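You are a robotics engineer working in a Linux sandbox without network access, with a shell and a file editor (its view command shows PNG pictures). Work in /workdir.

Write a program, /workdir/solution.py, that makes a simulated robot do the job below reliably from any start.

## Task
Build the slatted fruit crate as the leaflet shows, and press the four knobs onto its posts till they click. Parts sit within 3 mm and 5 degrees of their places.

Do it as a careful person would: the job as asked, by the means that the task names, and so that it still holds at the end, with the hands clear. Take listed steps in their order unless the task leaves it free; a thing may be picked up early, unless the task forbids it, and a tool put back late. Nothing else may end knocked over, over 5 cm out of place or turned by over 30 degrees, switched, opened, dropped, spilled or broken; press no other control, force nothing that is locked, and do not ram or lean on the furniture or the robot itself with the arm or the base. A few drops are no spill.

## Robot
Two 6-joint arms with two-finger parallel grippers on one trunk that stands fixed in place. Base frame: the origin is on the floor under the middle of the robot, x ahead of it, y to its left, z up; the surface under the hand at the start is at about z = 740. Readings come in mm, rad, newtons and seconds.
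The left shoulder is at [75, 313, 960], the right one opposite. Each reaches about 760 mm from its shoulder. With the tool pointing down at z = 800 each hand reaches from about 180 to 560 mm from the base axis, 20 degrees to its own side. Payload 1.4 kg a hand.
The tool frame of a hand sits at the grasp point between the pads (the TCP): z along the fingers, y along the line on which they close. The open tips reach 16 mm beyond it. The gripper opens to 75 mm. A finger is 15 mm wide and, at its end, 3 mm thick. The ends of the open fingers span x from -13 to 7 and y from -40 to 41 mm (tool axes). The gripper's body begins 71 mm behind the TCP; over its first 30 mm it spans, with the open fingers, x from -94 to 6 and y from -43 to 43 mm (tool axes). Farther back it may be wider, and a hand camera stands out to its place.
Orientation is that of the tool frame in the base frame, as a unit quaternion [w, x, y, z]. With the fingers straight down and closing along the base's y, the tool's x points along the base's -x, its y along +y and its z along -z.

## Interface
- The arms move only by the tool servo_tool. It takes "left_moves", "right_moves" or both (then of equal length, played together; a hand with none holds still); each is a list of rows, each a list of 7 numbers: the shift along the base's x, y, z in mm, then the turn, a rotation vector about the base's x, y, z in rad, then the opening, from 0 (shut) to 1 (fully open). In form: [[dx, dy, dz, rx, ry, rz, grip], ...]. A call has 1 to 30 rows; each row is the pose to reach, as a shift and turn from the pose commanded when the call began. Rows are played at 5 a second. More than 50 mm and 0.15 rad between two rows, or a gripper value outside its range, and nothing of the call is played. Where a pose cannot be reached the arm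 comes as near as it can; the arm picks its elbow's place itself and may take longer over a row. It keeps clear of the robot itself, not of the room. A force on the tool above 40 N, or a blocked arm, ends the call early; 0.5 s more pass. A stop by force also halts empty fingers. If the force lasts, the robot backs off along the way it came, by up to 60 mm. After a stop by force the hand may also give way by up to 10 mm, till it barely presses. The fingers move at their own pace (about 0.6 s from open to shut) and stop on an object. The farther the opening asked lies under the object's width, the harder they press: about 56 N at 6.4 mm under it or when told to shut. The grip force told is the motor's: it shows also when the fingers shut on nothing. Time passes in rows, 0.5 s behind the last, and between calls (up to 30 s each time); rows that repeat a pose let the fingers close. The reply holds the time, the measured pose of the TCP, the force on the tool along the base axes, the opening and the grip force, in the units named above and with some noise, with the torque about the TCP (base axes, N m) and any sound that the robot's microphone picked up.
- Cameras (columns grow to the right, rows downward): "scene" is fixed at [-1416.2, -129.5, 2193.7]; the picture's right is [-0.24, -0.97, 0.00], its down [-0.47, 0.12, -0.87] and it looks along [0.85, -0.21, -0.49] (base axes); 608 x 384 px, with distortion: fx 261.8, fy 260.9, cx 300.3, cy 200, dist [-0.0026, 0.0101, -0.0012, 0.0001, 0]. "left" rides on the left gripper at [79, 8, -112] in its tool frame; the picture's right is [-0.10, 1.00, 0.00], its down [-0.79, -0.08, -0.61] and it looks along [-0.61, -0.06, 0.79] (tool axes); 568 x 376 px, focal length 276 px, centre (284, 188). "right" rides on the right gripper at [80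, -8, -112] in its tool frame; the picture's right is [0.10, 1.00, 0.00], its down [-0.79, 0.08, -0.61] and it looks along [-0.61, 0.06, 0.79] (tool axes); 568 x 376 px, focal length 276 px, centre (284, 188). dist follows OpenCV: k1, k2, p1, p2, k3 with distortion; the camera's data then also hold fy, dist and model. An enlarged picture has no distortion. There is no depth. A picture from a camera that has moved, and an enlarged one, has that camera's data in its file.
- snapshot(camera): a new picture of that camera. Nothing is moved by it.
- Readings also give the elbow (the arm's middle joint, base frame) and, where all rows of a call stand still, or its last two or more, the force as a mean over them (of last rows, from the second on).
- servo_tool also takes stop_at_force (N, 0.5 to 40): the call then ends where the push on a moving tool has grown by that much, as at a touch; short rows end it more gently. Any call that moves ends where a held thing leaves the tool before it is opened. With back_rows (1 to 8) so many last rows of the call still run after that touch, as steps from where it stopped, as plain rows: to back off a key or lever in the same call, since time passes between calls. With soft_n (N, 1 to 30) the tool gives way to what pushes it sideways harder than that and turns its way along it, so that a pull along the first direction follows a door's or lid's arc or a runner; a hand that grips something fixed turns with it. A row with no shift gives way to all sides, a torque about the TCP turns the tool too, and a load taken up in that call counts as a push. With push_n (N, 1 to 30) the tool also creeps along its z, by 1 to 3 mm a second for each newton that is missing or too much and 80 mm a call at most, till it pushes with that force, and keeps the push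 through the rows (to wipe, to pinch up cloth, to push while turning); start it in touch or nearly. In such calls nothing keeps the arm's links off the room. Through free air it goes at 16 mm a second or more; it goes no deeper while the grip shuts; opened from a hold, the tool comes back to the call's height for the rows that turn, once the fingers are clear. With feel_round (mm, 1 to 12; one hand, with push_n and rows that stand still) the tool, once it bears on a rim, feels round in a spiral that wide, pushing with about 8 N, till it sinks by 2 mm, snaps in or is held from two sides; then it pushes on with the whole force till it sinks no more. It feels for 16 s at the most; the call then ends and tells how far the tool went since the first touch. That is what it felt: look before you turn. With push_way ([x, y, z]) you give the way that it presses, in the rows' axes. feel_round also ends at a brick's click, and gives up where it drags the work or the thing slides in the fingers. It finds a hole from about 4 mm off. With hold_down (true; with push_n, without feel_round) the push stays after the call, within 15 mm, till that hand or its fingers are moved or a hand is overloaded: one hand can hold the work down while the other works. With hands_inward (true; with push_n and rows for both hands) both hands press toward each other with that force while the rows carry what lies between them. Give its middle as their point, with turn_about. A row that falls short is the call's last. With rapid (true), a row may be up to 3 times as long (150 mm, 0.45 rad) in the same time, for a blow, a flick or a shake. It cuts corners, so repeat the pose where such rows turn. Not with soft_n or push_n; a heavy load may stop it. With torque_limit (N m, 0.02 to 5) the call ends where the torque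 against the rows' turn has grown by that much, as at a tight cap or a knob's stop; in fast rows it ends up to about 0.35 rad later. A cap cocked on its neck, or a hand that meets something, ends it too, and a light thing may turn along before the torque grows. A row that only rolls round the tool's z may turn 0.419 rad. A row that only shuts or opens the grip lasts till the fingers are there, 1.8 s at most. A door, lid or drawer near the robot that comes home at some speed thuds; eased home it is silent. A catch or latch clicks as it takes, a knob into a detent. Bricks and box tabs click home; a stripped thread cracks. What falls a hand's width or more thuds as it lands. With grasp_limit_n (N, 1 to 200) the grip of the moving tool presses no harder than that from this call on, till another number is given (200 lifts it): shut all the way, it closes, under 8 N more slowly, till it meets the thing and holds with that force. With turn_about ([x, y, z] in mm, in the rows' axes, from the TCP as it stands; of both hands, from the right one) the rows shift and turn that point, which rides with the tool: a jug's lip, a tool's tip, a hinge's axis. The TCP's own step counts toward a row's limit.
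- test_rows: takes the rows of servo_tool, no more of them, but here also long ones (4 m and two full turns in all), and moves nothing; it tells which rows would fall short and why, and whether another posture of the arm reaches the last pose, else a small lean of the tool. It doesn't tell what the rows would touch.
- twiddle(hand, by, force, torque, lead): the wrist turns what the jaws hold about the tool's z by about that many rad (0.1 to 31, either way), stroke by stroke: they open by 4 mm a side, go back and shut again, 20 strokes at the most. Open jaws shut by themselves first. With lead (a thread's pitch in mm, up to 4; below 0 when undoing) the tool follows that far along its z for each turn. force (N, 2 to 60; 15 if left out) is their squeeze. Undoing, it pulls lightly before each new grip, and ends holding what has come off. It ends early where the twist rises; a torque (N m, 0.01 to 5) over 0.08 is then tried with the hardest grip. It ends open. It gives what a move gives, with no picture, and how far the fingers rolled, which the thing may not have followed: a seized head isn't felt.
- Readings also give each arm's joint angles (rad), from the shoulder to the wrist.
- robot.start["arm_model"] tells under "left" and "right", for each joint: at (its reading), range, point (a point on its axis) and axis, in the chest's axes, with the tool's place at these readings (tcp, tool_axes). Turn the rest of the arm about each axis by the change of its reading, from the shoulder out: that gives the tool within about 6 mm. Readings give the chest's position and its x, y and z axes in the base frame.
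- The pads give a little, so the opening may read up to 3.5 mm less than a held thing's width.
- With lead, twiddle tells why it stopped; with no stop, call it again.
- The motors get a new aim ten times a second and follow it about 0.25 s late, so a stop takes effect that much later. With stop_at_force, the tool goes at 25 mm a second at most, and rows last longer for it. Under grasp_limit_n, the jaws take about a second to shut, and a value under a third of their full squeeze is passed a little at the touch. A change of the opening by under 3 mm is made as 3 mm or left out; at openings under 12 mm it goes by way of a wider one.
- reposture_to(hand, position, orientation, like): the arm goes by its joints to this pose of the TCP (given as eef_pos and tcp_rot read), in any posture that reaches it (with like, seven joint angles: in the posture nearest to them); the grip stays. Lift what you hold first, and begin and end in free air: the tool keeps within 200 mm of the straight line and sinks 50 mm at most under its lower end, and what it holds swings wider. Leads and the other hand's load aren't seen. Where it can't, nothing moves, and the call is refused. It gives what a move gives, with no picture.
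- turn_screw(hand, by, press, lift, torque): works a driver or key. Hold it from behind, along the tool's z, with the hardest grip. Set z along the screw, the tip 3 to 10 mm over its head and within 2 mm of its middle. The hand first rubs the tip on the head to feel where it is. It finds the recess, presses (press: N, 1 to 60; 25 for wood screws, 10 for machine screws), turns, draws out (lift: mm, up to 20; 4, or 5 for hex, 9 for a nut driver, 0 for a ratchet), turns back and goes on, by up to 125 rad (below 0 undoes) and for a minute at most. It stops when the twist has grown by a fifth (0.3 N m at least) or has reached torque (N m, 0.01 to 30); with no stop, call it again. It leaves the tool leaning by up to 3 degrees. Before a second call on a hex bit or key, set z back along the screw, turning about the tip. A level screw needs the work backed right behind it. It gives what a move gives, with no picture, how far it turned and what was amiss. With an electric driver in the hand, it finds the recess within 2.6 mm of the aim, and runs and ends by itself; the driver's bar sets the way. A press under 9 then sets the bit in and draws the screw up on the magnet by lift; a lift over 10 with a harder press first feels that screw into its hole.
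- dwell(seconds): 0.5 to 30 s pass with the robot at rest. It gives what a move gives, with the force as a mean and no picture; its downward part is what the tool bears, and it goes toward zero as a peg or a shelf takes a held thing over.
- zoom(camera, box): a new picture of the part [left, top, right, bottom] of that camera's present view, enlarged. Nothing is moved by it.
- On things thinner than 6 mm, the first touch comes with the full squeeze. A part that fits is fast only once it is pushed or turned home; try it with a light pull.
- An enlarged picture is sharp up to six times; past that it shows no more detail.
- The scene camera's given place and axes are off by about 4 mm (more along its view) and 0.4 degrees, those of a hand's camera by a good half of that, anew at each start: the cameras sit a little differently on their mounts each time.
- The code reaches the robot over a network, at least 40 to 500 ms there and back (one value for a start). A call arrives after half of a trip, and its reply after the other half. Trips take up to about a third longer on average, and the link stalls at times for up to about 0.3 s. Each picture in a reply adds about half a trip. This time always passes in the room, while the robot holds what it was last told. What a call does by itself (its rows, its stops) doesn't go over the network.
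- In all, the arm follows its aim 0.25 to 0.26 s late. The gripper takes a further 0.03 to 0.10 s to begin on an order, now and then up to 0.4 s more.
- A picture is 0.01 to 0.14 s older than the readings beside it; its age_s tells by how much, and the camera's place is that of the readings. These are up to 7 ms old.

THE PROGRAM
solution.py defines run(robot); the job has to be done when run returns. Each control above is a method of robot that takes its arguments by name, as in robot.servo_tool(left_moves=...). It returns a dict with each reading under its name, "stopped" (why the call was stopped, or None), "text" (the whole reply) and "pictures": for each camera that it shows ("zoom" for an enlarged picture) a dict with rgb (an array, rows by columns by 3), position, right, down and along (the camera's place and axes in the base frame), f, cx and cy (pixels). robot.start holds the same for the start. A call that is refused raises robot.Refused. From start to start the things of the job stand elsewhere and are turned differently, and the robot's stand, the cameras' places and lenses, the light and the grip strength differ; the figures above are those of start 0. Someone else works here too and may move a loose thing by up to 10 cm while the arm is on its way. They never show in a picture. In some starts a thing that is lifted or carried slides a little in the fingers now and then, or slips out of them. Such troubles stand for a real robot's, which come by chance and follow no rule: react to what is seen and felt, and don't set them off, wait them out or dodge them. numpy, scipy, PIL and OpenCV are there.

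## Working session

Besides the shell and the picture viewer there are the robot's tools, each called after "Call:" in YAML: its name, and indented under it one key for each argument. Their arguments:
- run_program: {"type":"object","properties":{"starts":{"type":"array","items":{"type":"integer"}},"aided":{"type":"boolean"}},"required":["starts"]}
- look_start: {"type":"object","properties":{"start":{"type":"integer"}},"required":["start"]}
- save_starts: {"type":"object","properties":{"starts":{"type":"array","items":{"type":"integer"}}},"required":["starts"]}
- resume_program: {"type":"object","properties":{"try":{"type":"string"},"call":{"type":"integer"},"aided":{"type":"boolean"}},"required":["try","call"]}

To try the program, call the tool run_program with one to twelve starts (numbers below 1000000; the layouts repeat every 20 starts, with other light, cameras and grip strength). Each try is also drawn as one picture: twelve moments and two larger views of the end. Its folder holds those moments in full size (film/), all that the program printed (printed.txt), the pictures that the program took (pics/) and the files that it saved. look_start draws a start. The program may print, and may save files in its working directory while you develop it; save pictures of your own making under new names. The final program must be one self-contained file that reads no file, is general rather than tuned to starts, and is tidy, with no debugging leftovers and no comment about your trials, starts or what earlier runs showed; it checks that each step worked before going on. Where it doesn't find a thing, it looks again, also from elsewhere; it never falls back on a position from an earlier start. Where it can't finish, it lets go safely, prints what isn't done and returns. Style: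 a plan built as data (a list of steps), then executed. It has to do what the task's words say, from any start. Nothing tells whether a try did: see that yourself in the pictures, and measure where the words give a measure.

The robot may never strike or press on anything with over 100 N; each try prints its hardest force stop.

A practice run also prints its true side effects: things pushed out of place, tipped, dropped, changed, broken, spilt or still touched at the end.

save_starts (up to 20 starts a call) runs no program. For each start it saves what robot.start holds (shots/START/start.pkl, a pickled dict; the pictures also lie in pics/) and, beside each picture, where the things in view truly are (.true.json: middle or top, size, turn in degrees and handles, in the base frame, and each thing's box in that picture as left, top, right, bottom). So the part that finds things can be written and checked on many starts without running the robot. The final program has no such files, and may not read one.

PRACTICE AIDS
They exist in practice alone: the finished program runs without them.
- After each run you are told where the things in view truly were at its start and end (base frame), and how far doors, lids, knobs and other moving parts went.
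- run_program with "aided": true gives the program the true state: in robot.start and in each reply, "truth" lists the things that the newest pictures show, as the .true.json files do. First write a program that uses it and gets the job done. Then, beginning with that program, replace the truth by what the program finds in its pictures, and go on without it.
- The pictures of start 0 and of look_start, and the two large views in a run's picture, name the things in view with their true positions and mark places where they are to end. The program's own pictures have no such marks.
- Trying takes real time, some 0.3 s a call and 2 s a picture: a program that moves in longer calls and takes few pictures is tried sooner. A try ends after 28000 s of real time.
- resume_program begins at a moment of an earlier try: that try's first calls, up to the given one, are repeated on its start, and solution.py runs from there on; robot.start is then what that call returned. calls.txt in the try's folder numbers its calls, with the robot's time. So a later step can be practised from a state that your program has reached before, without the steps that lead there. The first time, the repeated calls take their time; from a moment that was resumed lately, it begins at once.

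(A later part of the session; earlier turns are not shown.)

```bash
cd /workdir && cat src/e_search.py
```

```text
# ---------------------------------------------------------------- finding parts and the table

ON_SIDE = frame(rotation=rot((np.pi / 2, 0, 0)))
Probes = namedtuple("Probes", "weight inside outside")


def upright_pairs(places, low, high):
    return np.array([[(x, y, low), (x, y, high)] for x, y, *_ in places]).reshape(-1, 2, 3)


def slat_probes(length, width, height):
    """Groups of point pairs on a level slat: both of an inside pair show it, and one of an outside pair does not."""
    half, sides, low, high = length / 2, np.array([-1, 1]), -height / 2, height / 2
    groups = [Probes(2, upright_pairs(grid(np.linspace(12 - half, half - 12, 12), sides * (width / 2 - 3.5)),
                                      low + 3, high),
                     upright_pairs(grid(np.linspace(12 - half, half - 12, 8), sides * (width / 2 + 4.5)), low, high))]
    return groups + [Probes(0.7, upright_pairs(grid([end * (half - 4)], sides * 5), low + 3, high),
                            upright_pairs(grid([end * (half + 5)], sides * 5), low, high)) for end in sides]


def knob_probes(on_side):
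    half = KNOB_HEIGHT / 2
    inside, low, high, outside = (7, -4, 4, 20) if on_side else (8, 3 - half, half - 2, 16.5)
    return [Probes(1, upright_pairs(circle(0, 0, 0, inside, 8), low, high),
                   upright_pairs(circle(0, 0, 0, outside, 12), -half, half))]


def crate_probes(stack_top):
    floor = np.vstack([grid([-75, -25, 25, 75], np.linspace(-85, 85, 5)), grid([-124, 124], [-POST_Y, POST_Y])])
    around = np.vstack([grid(np.linspace(-120, 120, 7), [-99, 99]), grid([-137, 137], np.linspace(-80, 80, 5))])
    notches = grid([-104, 104], [-45, 0, 45]) if stack_top <= RUNNER_HEIGHT + 6 else []
    posts = np.vstack([upright_pairs(POSTS, z, z + 10) for z in (45, 70, 95, 120)])
    return [Probes(2, upright_pairs(floor, 15, 20), upright_pairs(around, 0, stack_top)),
            Probes(1, posts, upright_pairs(notches, 0, 21))]


class KnobPatch:
    """The patch of a picture around a knob, which tells whether it stands, lies on its side or is upside down."""

    SIZE, SLACK, SPACING = 34, 5, 1.1

    def __init__(self, world, arm, picture, knob, pose):
        camera, self.centre, self.solid = arm.camera(), pose[:3, 3], knob.solids[0]
        self.eye, sight = camera[:3, 3], unit((pose - camera)[:3, 3])
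        across = unit(np.cross(sight, camera[:3, 1]))
        size = self.SIZE + 2 * self.SLACK
        steps = (np.arange(size) - (size - 1) / 2) * self.SPACING
        points = (pose[:3, 3] + grid(steps, steps) @ [across, np.cross(sight, across)]).reshape(size, size, 3)
        self.rays = unit(points[self.SLACK:-self.SLACK, self.SLACK:-self.SLACK] - self.eye).reshape(-1, 3)
        pixels = picture.project(apply(inv(camera), points))
        hidden = world.blind(arm, picture)[0] | world.explained(camera, picture, set(world.parts) - {knob})
        self.valid = (lookup(np.float32(hidden), pixels) < 0.1) & picture.contains(pixels, 1)
        red, blue, self.light = cv2.split(lookup(picture.shades, pixels))
        wood = np.clip(3 * (red - blue) / max(0.5, np.median((red - blue)[14:-14, 14:-14])) - 1.2, 0, 1)
        self.wood = cv2.morphologyEx(wood, cv2.MORPH_CLOSE, np.ones((11, 11)))
        self.detail = np.clip(self.light - self.blurred(self.light, self.wood * self.valid, 2.0), -0.2, 0.2)

    @staticmethod
    def blurred(image, mask, width):
        sums, counts = (cv2.GaussianBlur(np.float32(values), (0, 0), width) for values in (image * mask, mask))
        return sums / (counts + 1e-4)

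    def sums(self, image, template):
        """The sum of an image under a template, for each way of laying the template on the patch."""
        return cv2.matchTemplate(np.float32(image * self.valid), np.float32(template), cv2.TM_CCORR)

    def match(self, pose):
        """How well outline, hole and creases fit the knob in this pose, and how many samples its outline misses."""
        eye, rays, shape = apply(inv(pose), self.eye), self.rays @ pose[:3, :3], (self.SIZE, self.SIZE)
        distance, face = self.solid.hit(eye, rays)
        normals, shown = self.solid.normals[face].reshape(*shape, 3), np.isfinite(distance).reshape(shape)
        radius = norm(eye[:2] + rays[:, :2] * np.minimum(distance, 1e4)[:, None]).reshape(shape)
        bottom = shown & (normals[..., 2] < -0.9)
        hole, ring = bottom & (radius < POST_RADIUS + 0.3), bottom & (np.abs(radius - 8.5) < 2)
        areas = np.array([self.sums(1, mask) for mask in (hole, ring)])
        in_hole, on_ring = [self.sums(self.light, mask) for mask in (hole, ring)] / np.maximum(areas, 1)
        score = self.sums(2 * self.wood - 1, shown) + 2 * areas.min(0) * np.clip(6 * (on_ring - in_hole) - 1, -1, 1)
        lit, inner = self.blurred(normals @ pose[2, :3], shown & ~hole, 0.6), cv2.erode(np.uint8(shown & ~hole), None)
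        creases = inner * (lit - self.blurred(lit, inner, 2.0))
        score += 80 * self.sums(self.detail, creases) - 12 * self.sums(1, creases ** 2)
        around = cv2.dilate(np.uint8(shown), None, iterations=4) & ~shown
        return score.max(), (self.sums(1 - self.wood, shown) + self.sums(self.wood, around)).flat[score.argmax()]

    def odds(self):
        """How well each of the STANCES fits; None if the patch does not show a whole knob."""
        if self.valid[10:-10, 10:-10].mean() < 0.8:
            return None
        scores, missed = np.array([self.match(frame(self.centre) @ stance) for stance in STANCES]).T
        self.missed = missed[scores.argmax()]  # DEV
        return scores if missed[scores.argmax()] < 140 else None


class Finder:
    """Looks for a part in those areas of a picture that the model does not explain."""

    def __init__(self, world, arm, picture, part):
        self.world, self.arm, self.picture, self.camera, self.part = world, arm, picture, arm.camera(), part
        self.was_lost = part.last_pose is not None
        self.random = np.random.default_rng(0)
        visible = ~world.blind(arm, picture)[0]
        visible[[0, -1]] = visible[:, [0, -1]] = False
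        known = world.explained(self.camera, picture)
        free = np.where(known, 0.75, (1 - picture.maps.max(0)) * (picture.shades[..., 2] < 0.45))
        colour = picture.maps.max(0) if part.kind == "crate" else picture.maps[part.colour]
        self.ground = np.zeros(Table.SHAPE, np.float32)
        if self.was_lost and part.kind != "crate":
            self.ground = self.relief()
            alike = [p for p in world.parts if max(p.colour, BROWN) == max(part.colour, BROWN)]
            known &= world.explained(self.camera, picture, alike) | (cv2.dilate(colour, np.ones((11, 11))) < 0.6)
        self.inside = np.where(visible & ~known, colour, np.nan)
        self.outside = np.where(visible, free, np.nan)
        self.light = np.where(visible & ~known, picture.shades[..., 2], np.nan)

    def relief(self):
        """A map of the known parts' heights, on which a fallen part may have come to rest."""
        world, ground = self.world, np.zeros(Table.SHAPE, np.float32)
        tops = [(RUNNER_HEIGHT + 6 if p.kind == "crate" else world.pose(p)[2, 3] + p.size[2] / 2 - TABLE_Z, p)
                for p in world.parts if p.parent not in world.arms]
        for top, part in sorted(tops, key=lambda pair: pair[0]):
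            Table.paint(ground, [outline(part, world.pose(part), -2)], top)
        return ground

    def settled(self, places, size):
        """The poses in which a part of this size rests at these places (x, y, yaw)."""
        level = flat(*places[:, :2].T, TABLE_Z, places[:, 2])
        if not self.ground.any():
            return raised(level, size[2] / 2 * (self.part.kind != "crate"))
        arms = np.linspace(0.01, 0.5, 12) * (size[0] - size[1] + 1)
        pairs, rows, pitch = grid(arms, arms), np.arange(len(places)), np.zeros(len(places))
        for _ in range(2):
            reach = np.cos(pitch)[:, None, None] * arms[:, None] * level[:, None, :3, 0]
            back, front = (self.ground[Table.cells(level[:, None, :3, 3] + way * reach)] for way in (-1, 1))
            back, front = np.repeat(back, 12, axis=1), np.tile(front, 12)
            middle = (back * pairs[:, 1] + front * pairs[:, 0]) / pairs.sum(1)
            best = middle.argmax(1)
            pitch = np.arcsin(np.clip((front - back)[rows, best] / pairs[best].sum(1), -0.8, 0.8)) * (size[0] > size[1])
        level[:, 2, 3] += middle[rows, best] + size[2] / 2 / np.cos(pitch)
        return level @ ON_SIDE @ flat(0, 0, 0, pitch) @ inv(ON_SIDE)

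    def sample(self, image, poses, points):
        pixels = self.picture.project(apply(inv(self.camera) @ poses, points.reshape(-1, 3)))
        pixels = np.clip(pixels, 0, self.picture.size - 1).astype(int)
        return image[pixels[..., 1], pixels[..., 0]].reshape(len(poses), *points.shape[:-1])

    def rate(self, poses, groups):
        """Per pose and group of probes: how well those in view agree, and which share of them is in view."""
        agreement, in_view = [], []
        for group in groups:
            for values in (self.sample(self.inside, poses, group.inside).min(2),
                           self.sample(self.outside, poses, group.outside).max(2)):
                seen = np.isfinite(values)
                agreement.append(np.where(seen, values, 0).sum(1) / np.maximum(seen.sum(1), 1))
                in_view.append(seen.sum(1) / max(seen.shape[1], 1))
        return np.array(agreement).T, np.array(in_view).T

    def holes_show(self, poses):
        """How clearly a slat's upper face shows its holes (0 to 1); nan where they are out of view."""
        holes = self.part.holes + (0, 0, SLAT_HEIGHT / 2)
        beside = holes - np.sign(self.part.holes) * 16
        return np.clip((self.sample(self.light, poses, beside) - self.sample(self.light, poses, holes)) / 0.3, 0, 1)

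    def seeds(self):
        """Places (x, y) over the table that the unexplained pixels of the part's colour may show."""
        rays = self.picture.rays(np.argwhere(self.inside > 0.6)[:, ::-1] + 0.5) @ self.camera[:3, :3].T
        rays = rays[rays[:, 2] < -0.3]
        heights = TABLE_Z + 12 + self.ground.max() * np.maximum(0, self.random.uniform(-2, 1, (len(rays), 1)))
        seeds = (self.camera[:3, 3] + rays * (heights - self.camera[2, 3]) / rays[:, 2:])[:, :2]
        return seeds[(seeds[:, 0] < 820) & (np.abs(seeds[:, 1]) < 850)]

    def find(self, on_side=False):
        """Poses at which the picture shows such a part, the best first."""
        part, seeds = self.part, self.seeds()
        if len(seeds) < 25:
            return []
        size = part.size[[0, 2, 1]] if on_side else part.size
        if part.kind == "crate":
            tops = [p.pose[2, 3] + p.size[2] / 2 for p in self.world.stock if p.parent is part and p.kind != "knob"]
            groups = crate_probes(max(tops + [RUNNER_HEIGHT + 6]))
        else:
            groups = knob_probes(on_side) if part.kind == "knob" else slat_probes(*size)
        weights = np.repeat([group.weight for group in groups], 2)

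        def score(places):
            poses = self.settled(places, size)
            agreement, in_view = self.rate(poses, groups)
            total = ((agreement - 0.5) * in_view) @ weights
            if part.kind in SLAT_LENGTH and not on_side:
                total += 0.4 * np.nansum(self.holes_show(poses) - 0.5, axis=1)
            return total

        seeds = np.unique(seeds // 3, axis=0) * 3 + 1.5
        count = min(6000, 10 * len(seeds))
        places = np.c_[seeds[self.random.integers(len(seeds), size=count)], self.random.uniform(0, np.pi, count)]
        places = self.jittered(places, (0.22 * size[0], 0.15 * size[1], 0))
        places = places[np.argsort(-score(places))[:150]]
        for scale in np.geomspace(1, 0.12, 12):
            trials = self.jittered(np.repeat(places, 8, axis=0), scale * np.array([size[0] / 9, 7, 0.12]))
            trials[::8] = places
            places = trials[8 * np.arange(len(places)) + score(trials).reshape(-1, 8).argmax(1)]
        places = places[np.argsort(-score(places))]
        if self.was_lost:
            places[:, 2] = yaw_of(part.last_pose) + wrap(places[:, 2] - yaw_of(part.last_pose), np.pi)

        poses, found = self.settled(places, size), []
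        for pose in poses[self.convincing(poses, groups, on_side)]:
            if all((np.abs(apply(inv(other), pose[:3, 3])[:2]) > 0.8 * size[:2]).any() for other in found):
                found.append(pose)
        if self.was_lost and part.kind == "knob":
            return list(self.with_stances(found))
        return [pose @ ON_SIDE if on_side else pose for pose in found]

    def with_stances(self, poses):
        """Those of the poses that show a knob, turned the way it seems to stand or lie."""
        for pose in poses:
            odds = KnobPatch(self.world, self.arm, self.picture, self.part, pose).odds()
            if odds is not None:
                upright = odds[0] > odds.max() - 10
                yield flat(*pose[:3, 3], yaw_of(self.part.last_pose)) if upright else frame(pose[:3, 3]) @ STANCES[odds.argmax()]

    def convincing(self, poses, groups, on_side):
        """For each pose, whether enough of the part is in view there to be sure of it."""
        part = self.part
        agreement, in_view = self.rate(poses, groups)
        good = ((agreement > 0.7) | (in_view < 0.3)).all(1) & (agreement[:, 0] > 0.8)
        on_others = poses[:, 2, 3] > TABLE_Z + 13
        good &= in_view[:, :2].min(1) > (0.8 if part.kind == "knob" else np.where(on_others, 0.35, 0.5))
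        if part.kind in SLAT_LENGTH:
            rivals = any(p.pose is None and p.colour == part.colour and p.kind != part.kind for p in self.world.stock)
            ends, holes = (in_view[:, 2:].reshape(-1, 2, 2) > 0.3).all(2).sum(1), self.holes_show(poses)
            good &= (ends > rivals) & np.isfinite(holes).any(1)
            good &= ~(holes > 0.5).any(1) if on_side else ~(holes < 0.5).any(1)
        return good

    def jittered(self, places, spread):
        """Places (x, y, yaw) moved at random along, across and about themselves."""
        along, across, turn = (self.random.normal(size=places.shape) * spread).T
        cos, sin = np.cos(places[:, 2]), np.sin(places[:, 2])
        return places + np.c_[along * cos - across * sin, along * sin + across * cos, turn]


def outline(part, pose, margin=0.0):
    x, y = part.size[:2] / 2 + margin
    return apply(flat(*pose[:3, 3], yaw_of(pose)), rectangle(-x, x, -y, y, 0))


class Table:
    """A map of the table top, made from pictures with their cameras' poses and blind areas."""

    CELL, CORNER, SHAPE = 4.0, np.array([80.0, -900.0]), (200, 450)

    def __init__(self, world, views):
        places = (grid(*map(np.arange, self.SHAPE)) + 0.5) * self.CELL + self.CORNER
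        points = np.c_[places, np.full(len(places), TABLE_Z)]
        votes = np.zeros(len(points))
        for picture, camera, blind in views:
            at = apply(inv(camera), points)
            pixels = picture.project(at)
            index = tuple(np.clip(pixels, 0, picture.size - 1).astype(int).T[::-1])
            shown = picture.contains(pixels) & (at[:, 2] > 50) & ~(blind | world.explained(camera, picture))[index]
            shade = cv2.blur(picture.shades, (3, 3))[index]
            grey = (norm(shade[:, :2]) < 0.13) & (shade[:, 2] > -0.85) & (shade[:, 2] < 0.4)
            votes += shown * (2 * grey - 1) / norm(at) ** 4
        top = (votes > 0).reshape(self.SHAPE).astype(np.uint8)
        self.paint(top, [outline(part, world.pose(part), 8) for part in world.on(None)], 1)
        top = cv2.morphologyEx(top, cv2.MORPH_CLOSE, np.ones((7, 7)))
        rows, columns = self.cells(np.array([world.pose(part)[:3, 3] for part in world.parts]))
        along = self.extent(top[:, columns.min():columns.max() + 1].mean(1), rows)
        across = self.extent(top[along.start:rows.max() + 1].mean(0), columns)
        self.top = np.zeros_like(top)
        self.top[along, across] = cv2.morphologyEx(top, cv2.MORPH_OPEN, np.ones((7, 7)))[along, across]

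    @staticmethod
    def extent(profile, inside):
        """The stretch around the given cells over which most of the ground is table."""
        edges = np.r_[-1, np.flatnonzero(profile < 0.45), len(profile)]
        return slice(edges[edges < inside.min()].max() + 1, edges[edges > inside.max()].min())

    @classmethod
    def cells(cls, points):
        index = np.clip((points[..., :2] - cls.CORNER) / cls.CELL, 0, np.array(cls.SHAPE) - 1).astype(int)
        return index[..., 0], index[..., 1]

    @classmethod
    def paint(cls, image, outlines, value):
        for corners in outlines:
            cells = ((corners[:, :2] - cls.CORNER) / cls.CELL - 0.5)[:, ::-1]
            cv2.fillConvexPoly(image, (cells * 16).astype(np.int32), value, shift=4)

    def room(self, points, taken=()):
        """The points' distances from the table's edge and from the outlines that are taken."""
        free = self.top.copy()
        self.paint(free, taken, 0)
        free[[0, -1]] = free[:, [0, -1]] = 0
        return (cv2.distanceTransform(free, cv2.DIST_L2, 5) * self.CELL - self.CELL / 2)[self.cells(points)]
```

```bash
cd /workdir && cat src/f_rig.py
```

```text
# ---------------------------------------------------------------- moving and looking

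FULL_OPENING = 75.0


class Failure(Exception):
    """A step did not work."""


class Slip(Failure):
    """The load has left the fingers."""


class Rig:
    """The robot and its model of the table. All poses are true ones, not readings."""

    def __init__(self, robot, stock):
        self.robot = robot
        self.arms = [Arm(hand, robot.start) for hand in HANDS]
        self.world = World(self.arms, stock)
        self.out = set(self.arms)  # the arms that are not parked
        self.support, self.clicked = {}, False

    def servo(self, arm, steps):
        """Plays rows of shifts and turns, takes in the readings and notices a load that has left the fingers."""
        rows = [[*map(float, step), arm.grip] for step in steps]
        try:
            reply = self.robot.servo_tool(**{arm.hand + "_moves": rows})
        except self.robot.Refused as refusal:
            raise Failure(f"a move was refused ({refusal})") from refusal
        before = arm.angles
        for each in self.arms:
            each.read(reply)
        self.world.arm_moved(arm, arm.angles - before)
        self.clicked |= any(sound in reply["text"] for sound in ("snap", "click"))
        if reply["stopped"] or "heard" in reply["text"]: note("stopped:", reply["stopped"], [l for l in reply["text"].splitlines() if "heard" in l])  # DEV
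        for each in self.arms:
            if each.load and each.opening < 12:
                part, each.load = each.load, None
                self.world.forget(part)
                note("lost at", part.last_pose[:3, 3].round(0), level=0)  # DEV
                raise Slip(f"the {part} slipped out of the fingers")
        return reply

    def follow(self, arm, poses):
        """Takes the tool through poses, one row each."""
        readings = [arm.read_pose] + [arm.as_read(pose) for pose in poses]
        for first in range(0, len(poses), 24):
            steps = [difference(pose, readings[first]) for pose in readings[first + 1:first + 25]]
            reply = self.servo(arm, steps)
            if reply["stopped"]:
                break
        return reply

    def straight(self, arm, goal, step):
        return self.follow(arm, line(arm.tool(), goal, step))

    def set_opening(self, arm, opening):
        arm.grip = opening / FULL_OPENING
        return self.servo(arm, np.zeros((3, 6)))

    @staticmethod
    def swing(arm, start, goal):
        """Poses from start to goal along which the joints turn evenly."""
        first, last = arm.solve(start)[0], arm.solve(goal)[0]
        for count in itertools.count(1):
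            poses = [start] + [arm.chain(first + (last - first) * k / count)[0] for k in range(1, count)] + [goal]
            steps = np.array([difference(b, a) for a, b in zip(poses, poses[1:])])
            if norm(steps[:, :3]).max() < 35 and norm(steps[:, 3:]).max() < 0.12:
                return poses[1:]

    @staticmethod
    def drawn_in(arm, pose, height, radius):
        """A reachable pose like this one, at least so high and at most so far from the shoulder."""
        outward = (pose[:3, 3] - arm.shoulder) * (1, 1, 0)
        least = max(0, norm(outward) - radius)
        backs = np.r_[np.arange(least, least + 250, 10), np.arange(least, least - 150, -10)]
        poses = flat(*(-backs[:, None] * unit(outward)).T[:2], max(0, height - pose[2, 3]), 0) @ pose
        return poses[np.minimum(arm.solve(poses)[1], REACH_MARGIN).argmax()]

    def travel(self, arm, goal):
        """Goes to goal by the lowest way that keeps clear of everything, with the other arm parked."""
        for other in self.out - {arm}:
            self.park(other)
        self.out.add(arm)
        self.route(arm, goal)

    def park(self, arm):
        self.route(arm, frame((230, arm.side * 400, 980), tool_down(arm.side * 0.6, 0.1)))
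        self.out.discard(arm)

    @staticmethod
    def upward(arm, pose, height):
        """Poses straight up from pose, as near to that height as the arm reaches."""
        way = line(pose, raised(pose, max(0, height - pose[2, 3])), 14)
        return way[:1] + list(itertools.takewhile(lambda step: arm.solve(step)[1] > 0.03, way[1:]))

    @staticmethod
    def way_out(arm, pose, clearances):
        """Poses that work their way up from a tight place, righting the tool as they go."""
        way = [pose]
        while len(way) < 2 or (len(way) < 30 and way[-1][2, 3] < 935):
            righting = 0.07 * unit(np.cross(UP, way[-1][:3, 2]))
            trials = np.array([displaced(way[-1], np.r_[step, k * righting])
                               for step in grid(*[(-8, 0, 8)] * 3) for k in (0, 1)])
            merit = np.minimum(clearances(trials), 20) + 200 * np.minimum(arm.solve(trials)[1], REACH_MARGIN)
            way.append(trials[np.argmax(merit + 0.3 * trials[:, 2, 3] - 20 * trials[:, 2, 2])])
        return way[1:]

    def routes(self, arm, start, goal, clearances):
        """Ways from start to goal, each a list of legs, the quickest first."""
        if norm((goal - start)[:3, 3]) < 150 or not arm.load:
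            yield [self.swing(arm, start, goal)]
        for steep, height, radius in itertools.product((False, True), (820, 870, 935, 970), (420, 330, 520)):
            out, back = (self.upward(arm, pose, height) if steep else [] for pose in (start, goal))
            yield self.across(arm, [start, *out], [goal, *back], height, radius)
        out, back = ([pose] + self.way_out(arm, pose, clearances) for pose in (start, goal))
        for height, radius in itertools.product((935, 970), (520, 420)):
            yield self.across(arm, out, back, height, radius)

    def across(self, arm, out, back, height, radius):
        """The legs that lead along one way, over at that height, and backward along another way."""
        up, over = (self.drawn_in(arm, way[-1], height, radius) for way in (out, back))
        return [out[1:] + line(out[-1], up, 25), self.swing(arm, up, over), line(over, back[-1], 25) + back[-2::-1]]

    def route(self, arm, goal):
        opening = max(arm.opening, round(arm.grip * FULL_OPENING))
        clearances = functools.partial(self.world.clearances, opening=opening, load=arm.load and (arm.load, arm.load.pose))
        start, best = arm.tool(), (-np.inf, None)
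        needed = min(20.0, clearances([start, goal]).min()) - 1.5
        for legs in self.routes(arm, start, goal, clearances):
            poses = [start] + sum(legs, [])
            dense = [p for a, b in zip(poses, poses[1:]) for p in line(a, b, 14, 0.07)]
            best = max(best, (clearances(dense).min(), legs), key=lambda pair: pair[0])
            if best[0] >= needed:
                break
        if best[0] < min(needed, 5.0):
            note("route", start[:3, 3], goal[:3, 3], clearances([start, goal]), best[0], level=0)  # DEV
            raise Failure("there is no free way for the arm")
        for leg in best[1]:
            if len(leg) > 1 or leg is best[1][-1] or norm(difference(leg[0], arm.tool())[:3]) > 5:
                if self.follow(arm, leg)["stopped"]:
                    raise Failure("the arm was stopped on its way")

    def snapshot(self, arm):
        picture = Picture(self.robot.snapshot(camera=arm.hand)["pictures"][arm.hand])
        arm.read_pose = picture.read_pose @ inv(arm.mount)
        return picture

    def look(self, arm):
        """Brings the model up to date with a new picture: parts that are gone are forgotten, missing ones sought."""
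        world, picture = self.world, self.snapshot(arm)
        if arm.load:
            world.loosen(arm.load, in_hand(1.0, 0.015))
        before = world.save()
        camera = arm.camera()  # DEV
        support = world.fit(arm, picture)
        if self.amiss(support):
            note("amiss", {p: np.round(support[p], 2) for p in self.amiss(support)})  # DEV
            world.restore(before)
            world.arm_moved(arm, np.ones(6))
            for part in self.amiss(support):
                world.loosen(part, {None: resting(6.0, 0.04), arm: in_hand(12.0, 0.2)}.get(part.parent, perched(part)))
            support = self.fit_or_forget(arm, picture)
        support.update(self.seek(arm, picture))
        self.check_knobs(arm, picture)
        self.support = support
        note("look", arm.hand[0], difference(arm.camera(), camera)[:3].round(1), " ".join("%s%.0f" % (p.kind[0], 100 * s.share) for p, s in support.items() if s.length > 60), level=2)  # DEV
        return picture

    @staticmethod
    def amiss(support):
        """The loose parts that the picture does not show where they should be; the crate counts with all it holds."""
        result = []
        for part in (p for p in support if p.seat is None):
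            whole = [support[p] for p in support if p is part or (p.parent is part and p.seat)]
            found, missed = sum(s.length * s.share for s in whole), sum(s.length * (1 - s.share) for s in whole)
            if missed > max(found, min(part.size[0], 130)):
                result.append(part)
        return result

    def fit_or_forget(self, arm, picture, new=()):
        before = self.world.save()
        support = self.world.fit(arm, picture)
        gone = [p for p in self.amiss(support) if p.parent not in self.arms]
        gone += [p for p in new if p not in gone
                 and support.get(p, UNSEEN).share < (0.75 if p.kind == "knob" and p.last_pose is None else 0.6)]
        if gone:
            note("gone", {p: np.round(support.get(p, 0), 2) for p in gone})  # DEV
            self.world.restore(before)
            for part in gone:
                self.world.forget(part)
            support = self.world.fit(arm, picture)
        return support

    def check_knobs(self, arm, picture):
        """Weighs how the knobs stand or lie which this picture shows from nearby and at a slant."""
        for knob in (part for part in self.world.on(None) if part.kind == "knob"):
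            sight = (knob.pose - arm.camera())[:3, 3]
            pixel = picture.project(sight @ arm.camera()[:3, :3])
            if norm(sight) < CLOSE_RANGE and 0.5 < -unit(sight)[2] < 0.95 and picture.contains(pixel, 20):
                odds = KnobPatch(self.world, arm, picture, knob, knob.pose).odds()
                if odds is not None:
                    knob.odds = np.maximum(knob.odds + odds - (knob.odds + odds).max(), -CERTAIN)
                    note("odds", knob.pose[:3, 3].round(0), knob.pose[:3, 2].round(1), round(odds[~unlike_stances(knob.pose)].max() - odds[unlike_stances(knob.pose)].max()), level=2)  # DEV
                    if unlike_stances(knob.pose)[knob.odds.argmax()]:
                        pose = frame(knob.pose[:3, 3]) @ STANCES[knob.odds.argmax()]
                        note("stance", pose[:3, 3].round(0), knob.pose[:3, 2].round(2), "->", pose[:3, 2].round(2))  # DEV
                        self.world.put_as_seen(knob, pose, arm, lying(knob, pose, 2.0))

    def seek(self, arm, picture):
        """Adds the missing parts that the picture shows."""
        world, support = self.world, {}
        for _, alike in itertools.groupby(world.stock, key=repr):
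            missing = sorted((part for part in alike if part.pose is None), key=lambda part: part.last_pose is None)
            if not missing:
                continue
            finder = Finder(world, arm, picture, missing[0])
            poses = finder.find()
            if not poses and finder.was_lost and missing[0].kind != "crate":
                poses = finder.find(on_side=True)
            hints = {part: part.last_pose for part in missing[:len(poses)]}
            for part, pose in zip(hints, poses):
                world.put_as_seen(part, pose, arm, lying(part, pose, 4.0))
                if part.kind == "knob" and finder.was_lost:
                    part.odds = -20.0 * unlike_stances(pose)
                note("found", part, pose[:3, 3].round(0), np.degrees(yaw_of(pose)).round(0), pose[:3, 2].round(2) if pose[2, 2] < 0.99 else "", level=2)  # DEV
            if poses:
                support = self.fit_or_forget(arm, picture, list(hints))
            for part, hint in hints.items():
                part.last_pose = hint
        return support
```

```bash
cd /workdir && cat src/g_planner.py
```

```text
# ---------------------------------------------------------------- choosing grasps and places

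WORK_OPENING, PUSH_OPENING = 38, 6
STEEPEST_LEAN, LOW_TILTS = 0.9, (-0.6, 0.75)  # how far the tool can lean and tilt just above the table
SAFE_TIP = 0.6  # a knob that is let go of within this angle of upright comes to stand
PLAN_MARGIN = REACH_MARGIN + 0.04
Seat = namedtuple("Seat", "name kind colour pose")
Hold = namedtuple("Hold", "cost pose taking")
Grasp = namedtuple("Grasp", "arm part pose hold")


def lowest(solids, pose):
    return min(apply(pose, solid.corners)[:, 2].min() for solid in solids)


def hold_at(along, underside, tilt, lean=0.0, cost=0.0):
    """The tool's pose on a part, with the pads about `along` from its middle and the tips just above its underside.

    To reach farther the tool may lean sideways while taking the part, which then rolls into line with the pads.
    """
    pose = frame((along, 0, 0), tool_down(0, tilt))
    pose = taking = raised(pose, underside + 3.5 - lowest(gripper_solids(WORK_OPENING), pose))
    if lean:
        taking = frame(rotation=rot((lean, 0, 0))) @ pose
        taking = raised(taking, underside + 1 - lowest(gripper_solids(WORK_OPENING), taking))
    return Hold(cost + 0.8 * tilt ** 2 + 4 * abs(lean), pose, taking)


def slat_holds(kind, choices):
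    near_hole = HOLE_INSET - SLAT_LENGTH[kind] / 2
    return [hold_at(near_hole + gap, -SLAT_HEIGHT / 2, *angles,
                    cost=abs(gap - 45) / 400 + 0.5 * (not 0 < gap < -2 * near_hole)) for gap, *angles in choices]


def round_holds(underside, tilts=(0, 0.15, 0.3, 0.45, 0.6)):
    return [hold_at(np.cos(tilt) - 7 * np.sin(tilt), underside, tilt) for tilt in tilts]


# Holds that keep the near hole in view and let the gripper pass between the posts, and holds for mere carrying.
FITTING_HOLDS = {kind: slat_holds(kind, [(42, 0), (45, 0.15), (50, 0.3), (60, 0.45), (30, 0.1), (56, 0.15), (68, 0.6)])
                 for kind in SLAT_LENGTH}
FITTING_HOLDS["knob"] = round_holds(-KNOB_HEIGHT / 2)
CARRYING_HOLDS = {kind: slat_holds(kind, grid(np.linspace(-5, length - 25, 14), np.arange(-0.4, 0.9, 0.2),
                                              [0, -0.18, 0.18, -0.36, 0.36]))
                  for kind, length in SLAT_LENGTH.items()}
CARRYING_HOLDS["knob"] = round_holds(-KNOB_HEIGHT / 2, np.arange(-0.45, 0.9, 0.1))
SIDE_HOLDS = {kind: [Hold(hold.cost, *[inv(ON_SIDE) @ hold.pose] * 2)
                     for hold in CARRYING_HOLDS[kind] if hold.taking is hold.pose] for kind in SLAT_LENGTH}


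def tipping(hold_pose):
    """The turn of a held part away from level that it takes to keep the gripper off the table."""
    x, y, z = hold_pose[:3, 2]
    if abs(y) > abs(x):
        lean = np.arctan2(y, -z)
        return frame(rotation=rot((np.clip(lean, -STEEPEST_LEAN, STEEPEST_LEAN) - lean, 0, 0)))
    tilt = np.arctan2(x, -z)
    return pitched(tilt - np.clip(tilt, *LOW_TILTS))


def righting_holds():
    """Holds on a tumbled knob; the best are those from which the wrist can turn it farthest toward upright."""
    poses = [pitched(pitch) @ hold.pose for pitch in (np.pi / 2, -np.pi / 2, np.pi)
             for hold in round_holds(-KNOB_RADIUS, np.linspace(*LOW_TILTS, 10))]
    return [Hold(norm(rotvec(tipping(pose))), pose, pose) for pose in poses]


SIDE_HOLDS["knob"] = righting_holds()


def on_side(poses):
    return np.any(poses[..., 2, 1] > 0.7)


def lies_flat(part):
    return part.pose[2, 2] > 0.995 and part.pose[2, 3] < TABLE_Z + part.size[2] / 2 + 4


def width_held(part, hold_pose):
    return round(part.size[np.abs(hold_pose[:3, 1]).argmax()])


def release_pose(part, hold_pose):
    """How a part is let go of on its spot: as it will lie or, if it has to be, tipped so that it falls flat."""
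    pose, fingers = tipping(hold_pose), gripper_solids(width_held(part, hold_pose) + 12)
    return raised(pose, -part.size[2] / 2 - min(lowest(part.solids, pose), lowest(fingers, pose @ hold_pose)))


def is_tipped(hold_pose):
    return tipping(hold_pose)[2, 2] < 0.995


def pushing_pose(part, heading, tilt):
    """The tool's pose just behind a part's end, in a level frame on the table beneath the part's middle."""
    fingers, pose = gripper_solids(PUSH_OPENING), frame(rotation=tool_down(heading, tilt))
    pose = raised(pose, 4 - lowest(fingers, pose))
    points = apply(pose, np.vstack([solid.points for solid in fingers]))
    return frame((-part.size[0] / 2 - 8 - points[points[:, 2] < KNOB_HEIGHT, 0].max(), 0, 0)) @ pose


def alike_poses(arm, kind, poses, count=9):
    """The same placings turned so that they look no different: end for end, or, for a knob, toward the arm."""
    if kind != "knob" or np.any(np.abs(poses[..., 2, 2]) < 0.5):
        return np.array([poses, poses @ np.diag([-1, 1, -1, 1] if on_side(poses) else [-1, -1, 1, 1])])
    x, y, _ = np.moveaxis(poses[..., :3, 3] - arm.shoulder, -1, 0)
    outward, way_up = np.arctan2(y, x) - heading_of(poses), np.sign(poses[..., 2, 2])
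    turns = 0.4 * np.array([0, 1, -1, 2, -2, 3, -3, 4, -4])[:count]
    return np.array([poses @ flat(0, 0, 0, way_up * (outward + turn)) for turn in turns])


def margin_over(arm, tools, heights):
    return np.min([arm.solve(raised(tools, height))[1] for height in heights], axis=0)


def entry_height(seat):
    """How far above its seat a part's underside is level with the posts' tips."""
    return POST_TOP - seat.pose[2, 3] + (KNOB_HEIGHT if seat.kind == "knob" else SLAT_HEIGHT) / 2


def fits(part, seat):
    return (part.kind, part.colour) == (seat.kind, seat.colour)


def spine(part):
    return grid(np.linspace(-1, 1, 9) * (part.size[0] - part.size[1]) / 2, [0], [0])


def elbow_room(part):
    """How far from the crate a part's middle line must lie for the gripper to pass the walls built by its turn."""
    return 34 if part.colour == WOOD else 52


class Planner:
    """Decides which arm takes which part and how, and where parts and crate are to go."""

    def __init__(self, world, table):
        self.world, self.table, self.arms = world, table, world.arms
        self.crate = world.stock[0]
        self.failed = []  # arms and tool poses at which a grasp has not worked

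    def loose(self, seat=None):
        """The parts on the table, or those of them that fit a seat."""
        return [p for p in self.world.on(None) if p is not self.crate and (seat is None or fits(p, seat))]

    def has_failed(self, arm, tool):
        misses = [difference(tool, pose) for other, pose in self.failed if other is arm]
        return any(norm(miss[:3]) < 20 and norm(miss[3:]) < 0.2 for miss in misses)

    def is_clear(self, tool, opening=WORK_OPENING, ignore=(), planned=()):
        """Whether the open gripper can come straight down to this pose."""
        stages = [[raised(tool, height) for height in heights] for heights in ((0,), (10, 20, 35, 55, 80, 105, 130))]
        return all(self.world.clearances(way, opening, None, ignore, planned).min() > 2.5 for way in stages)

    @staticmethod
    def reachable_grasps(part, pose, arm, holds, margin=REACH_MARGIN):
        poses = alike_poses(arm, part.kind, pose)
        margins = margin_over(arm, poses[:, None] @ np.array([hold.taking for hold in holds]), (0, 35))
        costs = 0.01 * np.arange(len(poses))[:, None] + [hold.cost for hold in holds]
        costs += np.maximum(0, 0.2 - margins) + 40 * np.maximum(0, REACH_MARGIN - margins)
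        return [(costs[i, k], Grasp(arm, part, poses[i], holds[k])) for i, k in np.argwhere(margins > margin)]

    def clear_grasps(self, options, ignore=(), planned=()):
        for _, grasp in sorted(options, key=lambda option: option[0]):
            tool, opening = grasp.pose @ grasp.hold.taking, width_held(grasp.part, grasp.hold.pose) + 14
            if not self.has_failed(grasp.arm, tool) and self.is_clear(tool, opening, ignore, planned):
                yield grasp

    def carrying_options(self, part, pose=None):
        pose = self.world.pose(part) if pose is None else pose
        holds = (SIDE_HOLDS if pose[2, 2] < 0.5 else CARRYING_HOLDS)[part.kind]
        options = [option for arm in self.arms for option in self.reachable_grasps(part, pose, arm, holds, 0.04)]
        return sorted(options, key=lambda option: option[0])

    def fitting_options(self, part, pose, uses):
        if pose[2, 2] < 0.9:
            return []
        return [option for arm, hold in uses for option in self.reachable_grasps(part, pose, arm, [hold])]

    def can_take(self, arm, part):
        return bool(self.reachable_grasps(part, part.pose, arm, FITTING_HOLDS[part.kind]))

    def way_in(self, arm, seat, hold_pose, crate_pose=None, margin=REACH_MARGIN):
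        """The seat, turned so that the arm can bring a part down onto it with this hold, or None."""
        crate_pose = self.crate.pose if crate_pose is None else crate_pose
        poses = alike_poses(arm, seat.kind, crate_pose @ seat.pose)
        margins = margin_over(arm, poses @ hold_pose, (0, entry_height(seat) + 12))
        best = np.argmax(np.minimum(margins, 0.2) - 0.001 * np.arange(len(poses)))
        return inv(crate_pose) @ poses[best] if margins[best] > margin else None

    def all_uses(self, thing):
        return list(itertools.product(self.arms, FITTING_HOLDS[thing.kind]))

    def uses(self, seat, crate_pose=None):
        """The arms and holds that can fill a seat."""
        return [(arm, hold) for arm, hold in self.all_uses(seat) if self.way_in(arm, seat, hold.pose, crate_pose) is not None]

    def fitting_grasp(self, seat):
        """The best grasp that takes a loose part straight to its seat, or None. Parts near the crate go first."""
        options, uses = [], self.uses(seat)
        for part in self.loose(seat):
            extra = norm(part.pose[:3, 3] - self.crate.pose[:3, 3]) / 1000
            extra += 0.3 * all(self.can_take(arm, part) for arm in self.arms) * (len({arm for arm, _ in uses}) > 1)
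            options += [(cost + extra, grasp) for cost, grasp in self.fitting_options(part, part.pose, uses)]
        return next(self.clear_grasps(options), None)

    def spots(self, part, uses, zone=()):
        """Free poses on the table for a part, and how hard it is to take it from each for one of the uses."""
        turns = [0] if part.kind == "knob" else np.arange(12) * np.pi / 12
        x, y, yaw = grid(np.arange(200, 680, 10), np.arange(-760, 760, 10), turns).T
        poses = flat(x, y, TABLE_Z + part.size[2] / 2, yaw)
        taken = [outline(p, p.pose, 19) for p in self.loose() if p is not part] + list(zone)
        crate_pose = self.crate.last_pose if self.crate.pose is None else self.crate.pose
        taken.append(outline(self.crate, crate_pose, 12 if len(zone) else elbow_room(part) - 8))
        room = self.table.room(apply(poses, spine(part)), taken).min(1)
        poses, room = poses[room > 14], room[room > 14]
        effort = np.full(len(poses), np.inf)
        for arm, hold in uses:
            margins = margin_over(arm, alike_poses(arm, part.kind, poses, 1) @ hold.pose, (0, 35)).max(0)
            effort = np.minimum(effort, np.where(margins > PLAN_MARGIN, hold.cost, np.inf))
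        from_edge = self.table.room(apply(poses, spine(part))).min(1)
        return poses, effort + (np.maximum(0, 30 - room) + np.maximum(0, 60 - from_edge)) / 60

    def next_options(self, part, spot, hold_pose, uses):
        """The grasps that get on with a part set down from this hold: for one of the uses, or to stand a knob up."""
        tip = rotvec(tipping(hold_pose))[1]
        if part.kind != "knob" or abs(tip) < SAFE_TIP:
            return self.fitting_options(part, spot, uses)
        options = self.carrying_options(part, spot @ pitched(np.sign(tip) * np.pi / 2))
        return [option for option in options if option[0] < SAFE_TIP]

    def free_spot(self, arm, part, hold_pose, start, poses, costs, uses, planned=()):
        """The cheapest of the poses where the arm can set the part down and it can be taken again, or None."""
        turned = alike_poses(arm, part.kind, poses, 9 if is_tipped(hold_pose) else 3)
        opening, release = width_held(part, hold_pose) + 14, release_pose(part, hold_pose) @ hold_pose
        costs = costs + norm(turned[..., :3, 3] - start[:3, 3]) / 600
        costs += np.abs(wrap(yaw_of(turned) - yaw_of(start))) / 6
        costs[margin_over(arm, turned @ release, (0, 35)) < PLAN_MARGIN] = np.inf
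        order, tried = np.argsort(costs, axis=None)[:np.isfinite(costs).sum()], []
        for spot in turned.reshape(-1, 4, 4)[order[:3000]]:
            if len(tried) < 40 and all(np.abs(spot - other)[:2] @ (60, 0, 0, 1) @ (1, 1) > 25 for other in tried):
                tried.append(spot)
                if (self.is_clear(raised(spot @ release, 2), opening, [part])
                        and any(self.clear_grasps(self.next_options(part, spot, hold_pose, uses), [part], planned))):
                    return spot
        return None

    def shift(self, part, uses, zone=(), planned=()):
        """A grasp and a spot outside the zone that bring a part to hand for one of the uses, or None."""
        grasps = list(itertools.islice(self.clear_grasps(self.carrying_options(part)), 8))
        for wanted in [uses] + [self.all_uses(part)] * bool(len(zone)):
            poses, effort = self.spots(part, wanted, zone)
            for grasp in grasps:
                spot = self.free_spot(grasp.arm, part, grasp.hold.pose, grasp.pose, poses, effort, wanted, planned)
                if spot is not None:
                    return grasp, spot
        return None

    def unblocking(self, part):
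        """A grasp and a spot that take away a neighbour which keeps the fingers from a part, or None."""
        def gap(other):
            return part.solids[0].clearance(apply(inv(part.pose) @ other.pose, other.cloud)).min()

        near = sorted((p for p in self.loose() if p is not part and gap(p) < 70), key=gap)
        options = self.carrying_options(part)
        if not any(self.clear_grasps(options, near)):
            return None
        for other in [p for p in near if any(self.clear_grasps(options, [p]))] + near:
            zone = [outline(part, part.pose, 70), outline(self.crate, self.crate.pose, elbow_room(other) - 8)]
            if shift := self.shift(other, self.all_uses(other), zone):
                return shift
        return None

    def nudge(self, part):
        """The arm, part, first tool pose and shift of a push to where the fingers can get at it, or None."""
        others = [outline(p, p.pose) for p in self.world.on(None) if p is not part]
        stands = part.kind == "knob" and abs(part.pose[2, 2]) > 0.5
        lengthwise = heading_of(part.pose) if part.kind == "knob" else yaw_of(part.pose)
        for distance, turn in itertools.product((30, 60, 100), np.arange(0, 2 * np.pi, np.pi / 6 if stands else np.pi)):
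            level = flat(*part.pose[:2, 3], TABLE_Z, lengthwise + turn)
            shift = frame(distance * level[:3, 0])
            ahead = apply(level, grid(part.size[0] / 2 + np.arange(0, distance + 1, 5), [0], [0]))
            if self.table.room(ahead, others).min() < 6 or not any(
                    self.clear_grasps(self.carrying_options(part, shift @ part.pose), [part])):
                continue
            for tilt, heading, arm in itertools.product((0.3, 0, 0.55, -0.3), (0, np.pi), self.arms):
                tool = level @ pushing_pose(part, heading, tilt)
                way = np.array([tool] + line(tool, shift @ tool, 20))
                if (margin_over(arm, way, (0, 35)).min() > REACH_MARGIN and not self.has_failed(arm, tool)
                        and all(self.is_clear(pose, PUSH_OPENING, [part]) for pose in way)):
                    return arm, part, tool, shift
        return None

    # -- the crate's working place

    def building_effort(self, poses, seats, margins):
        """For each pose of the crate, how awkward it is to fill the seats there (inf if some are out of reach)."""
        total, efforts = np.zeros(len(poses)), {}
        for seat in seats:
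            if (*seat.pose[:2, 3],) not in efforts:
                entry = poses @ raised(seat.pose, entry_height(seat) + 12)
                efforts[(*seat.pose[:2, 3],)] = np.array([np.min([
                    np.where(arm.solve(alike_poses(arm, seat.kind, entry, 1) @ hold.pose)[1].max(0) > margins,
                             hold.cost, np.inf) for hold in FITTING_HOLDS[seat.kind][:5]], axis=0) for arm in self.arms])
        for _, alike in itertools.groupby(sorted(seats, key=lambda s: s[1:3]), key=lambda s: s[1:3]):
            alike = list(alike)
            effort = np.array([efforts[(*seat.pose[:2, 3],)] for seat in alike])
            total += effort.min(1).sum(0)
            for index, arm in enumerate(self.arms):
                out_of_reach = sum(not self.can_take(arm, part) for part in self.loose(alike[0]))
                total += 3 * np.maximum(0, np.isinf(effort[:, 1 - index]).sum(0) - len(alike) + out_of_reach)
        return total

    def crate_place(self, seats):
        """Where the crate is to stand, the zone it needs, and the first move that clears its way (or None)."""
        now = np.array([*self.crate.pose[:2, 3], yaw_of(self.crate.pose)])
        places = grid(np.arange(280, 660, 12), np.arange(-320, 321, 20), now[2] + np.radians(np.arange(-90, 91, 10)))
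        feet = apply(flat(*places[:, :2].T, TABLE_Z, places[:, 2]), [(x, y, 0) for x, y in POSTS])
        places = np.vstack([now, places[self.table.room(feet).min(1) > 18]])
        moves = np.arange(len(places)) > 0
        costs = self.building_effort(flat(*places[:, :2].T, TABLE_Z, places[:, 2]), seats,
                                     np.where(moves, PLAN_MARGIN, REACH_MARGIN + 0.01))
        costs += 1.2 * moves + norm((places - now) * (1, 1, 120)) / 500
        places, moves, costs = (values[np.isfinite(costs)] for values in (places, moves, costs))
        ways = now + np.linspace(0, 1, 13)[:, None, None] * (places - now)
        ways = flat(ways[..., 0], ways[..., 1], TABLE_Z, ways[..., 2])
        parts, into = self.loose(), np.linalg.inv(ways)
        in_way = np.zeros((len(parts), len(places)), bool)
        for row, part in zip(in_way, parts):
            local = apply(into, apply(part.pose, spine(part)))[..., :2]
            gaps = norm(np.maximum(np.abs(local) - self.crate.size[:2] / 2, 0)).min(2)
            row[:] = (gaps[-1] < elbow_room(part) - 6 * ~moves) | (moves & (gaps[1:].min(0) < 21))
        for farsighted, index in itertools.product((True, False), np.argsort(costs + in_way.sum(0))[:240:4]):
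            way = ways[:, index]
            blockers = [part for part, near in zip(parts, in_way[:, index])
                        if near or (farsighted and self.screened(part, way[-1], seats))]
            shifts = self.clearing(way, blockers, seats)
            if shifts is not None and (not moves[index] or self.drag(way[-1])):
                note("crate place", places[index].round(2), "cost %.2f" % costs[index], blockers)  # DEV
                return way[-1] if moves[index] else None, shifts
        raise Failure("there is no room to work on the crate")

    def walls(self, part, crate_pose, seats, turn=-1, slack=12):
        """The crate's parts as they will stand at that turn for a part like this, set to and fro to be safe."""
        due = [i for i, seat in enumerate(seats) if fits(part, seat)]
        built = [p.seat for p in self.world.stock if p.seat] + seats[:due[min(turn, len(due) - 1)]]
        pieces = [(self.crate, np.eye(4))] + [(next(p for p in self.world.stock if fits(p, s)), s.pose) for s in built]
        return [(piece, frame((x, 0, 0)) @ crate_pose @ pose) for piece, pose in pieces for x in (-slack, 18 + slack)]

    def screened(self, part, crate_pose, seats):
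        """Whether the crate, standing there, will keep the hands from a part when its turn comes."""
        def distance(thing):
            return norm((thing.pose - crate_pose)[:2, 3])

        if distance(part) > 350:
            return False
        turn = sum(distance(other) < distance(part) + 30 for other in self.loose(part))
        easy = self.carrying_options(part)[:20] + self.fitting_options(part, part.pose, self.all_uses(part))
        return not any(self.clear_grasps(easy, self.world.stock, self.walls(part, crate_pose, seats, turn, 6)))

    def clearing(self, way, blockers, seats):
        """The grasps and spots that take the blockers out of the crate's way, or None if there is no room."""
        saved, shifts = self.world.save(), []
        for part in sorted(blockers, key=lambda p: -p.size[0]):
            zone = [outline(self.crate, pose, 16) for pose in way]
            zone.append(outline(self.crate, way[-1], elbow_room(part) - 6))
            seat = next(s for s in seats if fits(part, s))
            shifts.append(self.shift(part, self.uses(seat, way[-1]), zone, self.walls(part, way[-1], seats)))
            if shifts[-1] is None:
                break
            part.pose = shifts[-1][1]
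        self.world.restore(saved)
        return None if None in shifts else shifts

    def drag(self, goal):
        """The arm, its hold on a post and the crate's poses for the longest pull toward goal, or None."""
        way = np.array([self.crate.pose] + line(self.crate.pose, goal, 7, 0.04))
        tops = [p.pose[2, 3] + SLAT_HEIGHT / 2 for p in self.world.on(self.crate) if p.kind != "knob"]
        bare = [post for post in POSTS if not any(
            p.kind == "knob" and norm(p.pose[:2, 3] - post) < 20 for p in self.world.on(self.crate))]
        options = []
        for arm, post, hold in itertools.product(self.arms, bare, round_holds(max(tops + [90]))):
            holds = flat(*post, 0, np.arange(24) * np.pi / 12) @ hold.pose
            margins = margin_over(arm, way[:, None] @ holds, (0, 60))
            counts = np.cumprod(margins > REACH_MARGIN, axis=0).sum(0)
            options += [(-count + hold.cost - min(0.3, margins[:count, k].min()), arm, holds[k], way[:count])
                        for k, count in enumerate(counts) if count > min(4, len(way) - 1)]
        return next((option[1:] for option in sorted(options, key=lambda option: option[0])
                     if not self.has_failed(option[1], way[0] @ option[2]) and self.is_clear(way[0] @ option[2])), None)
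```

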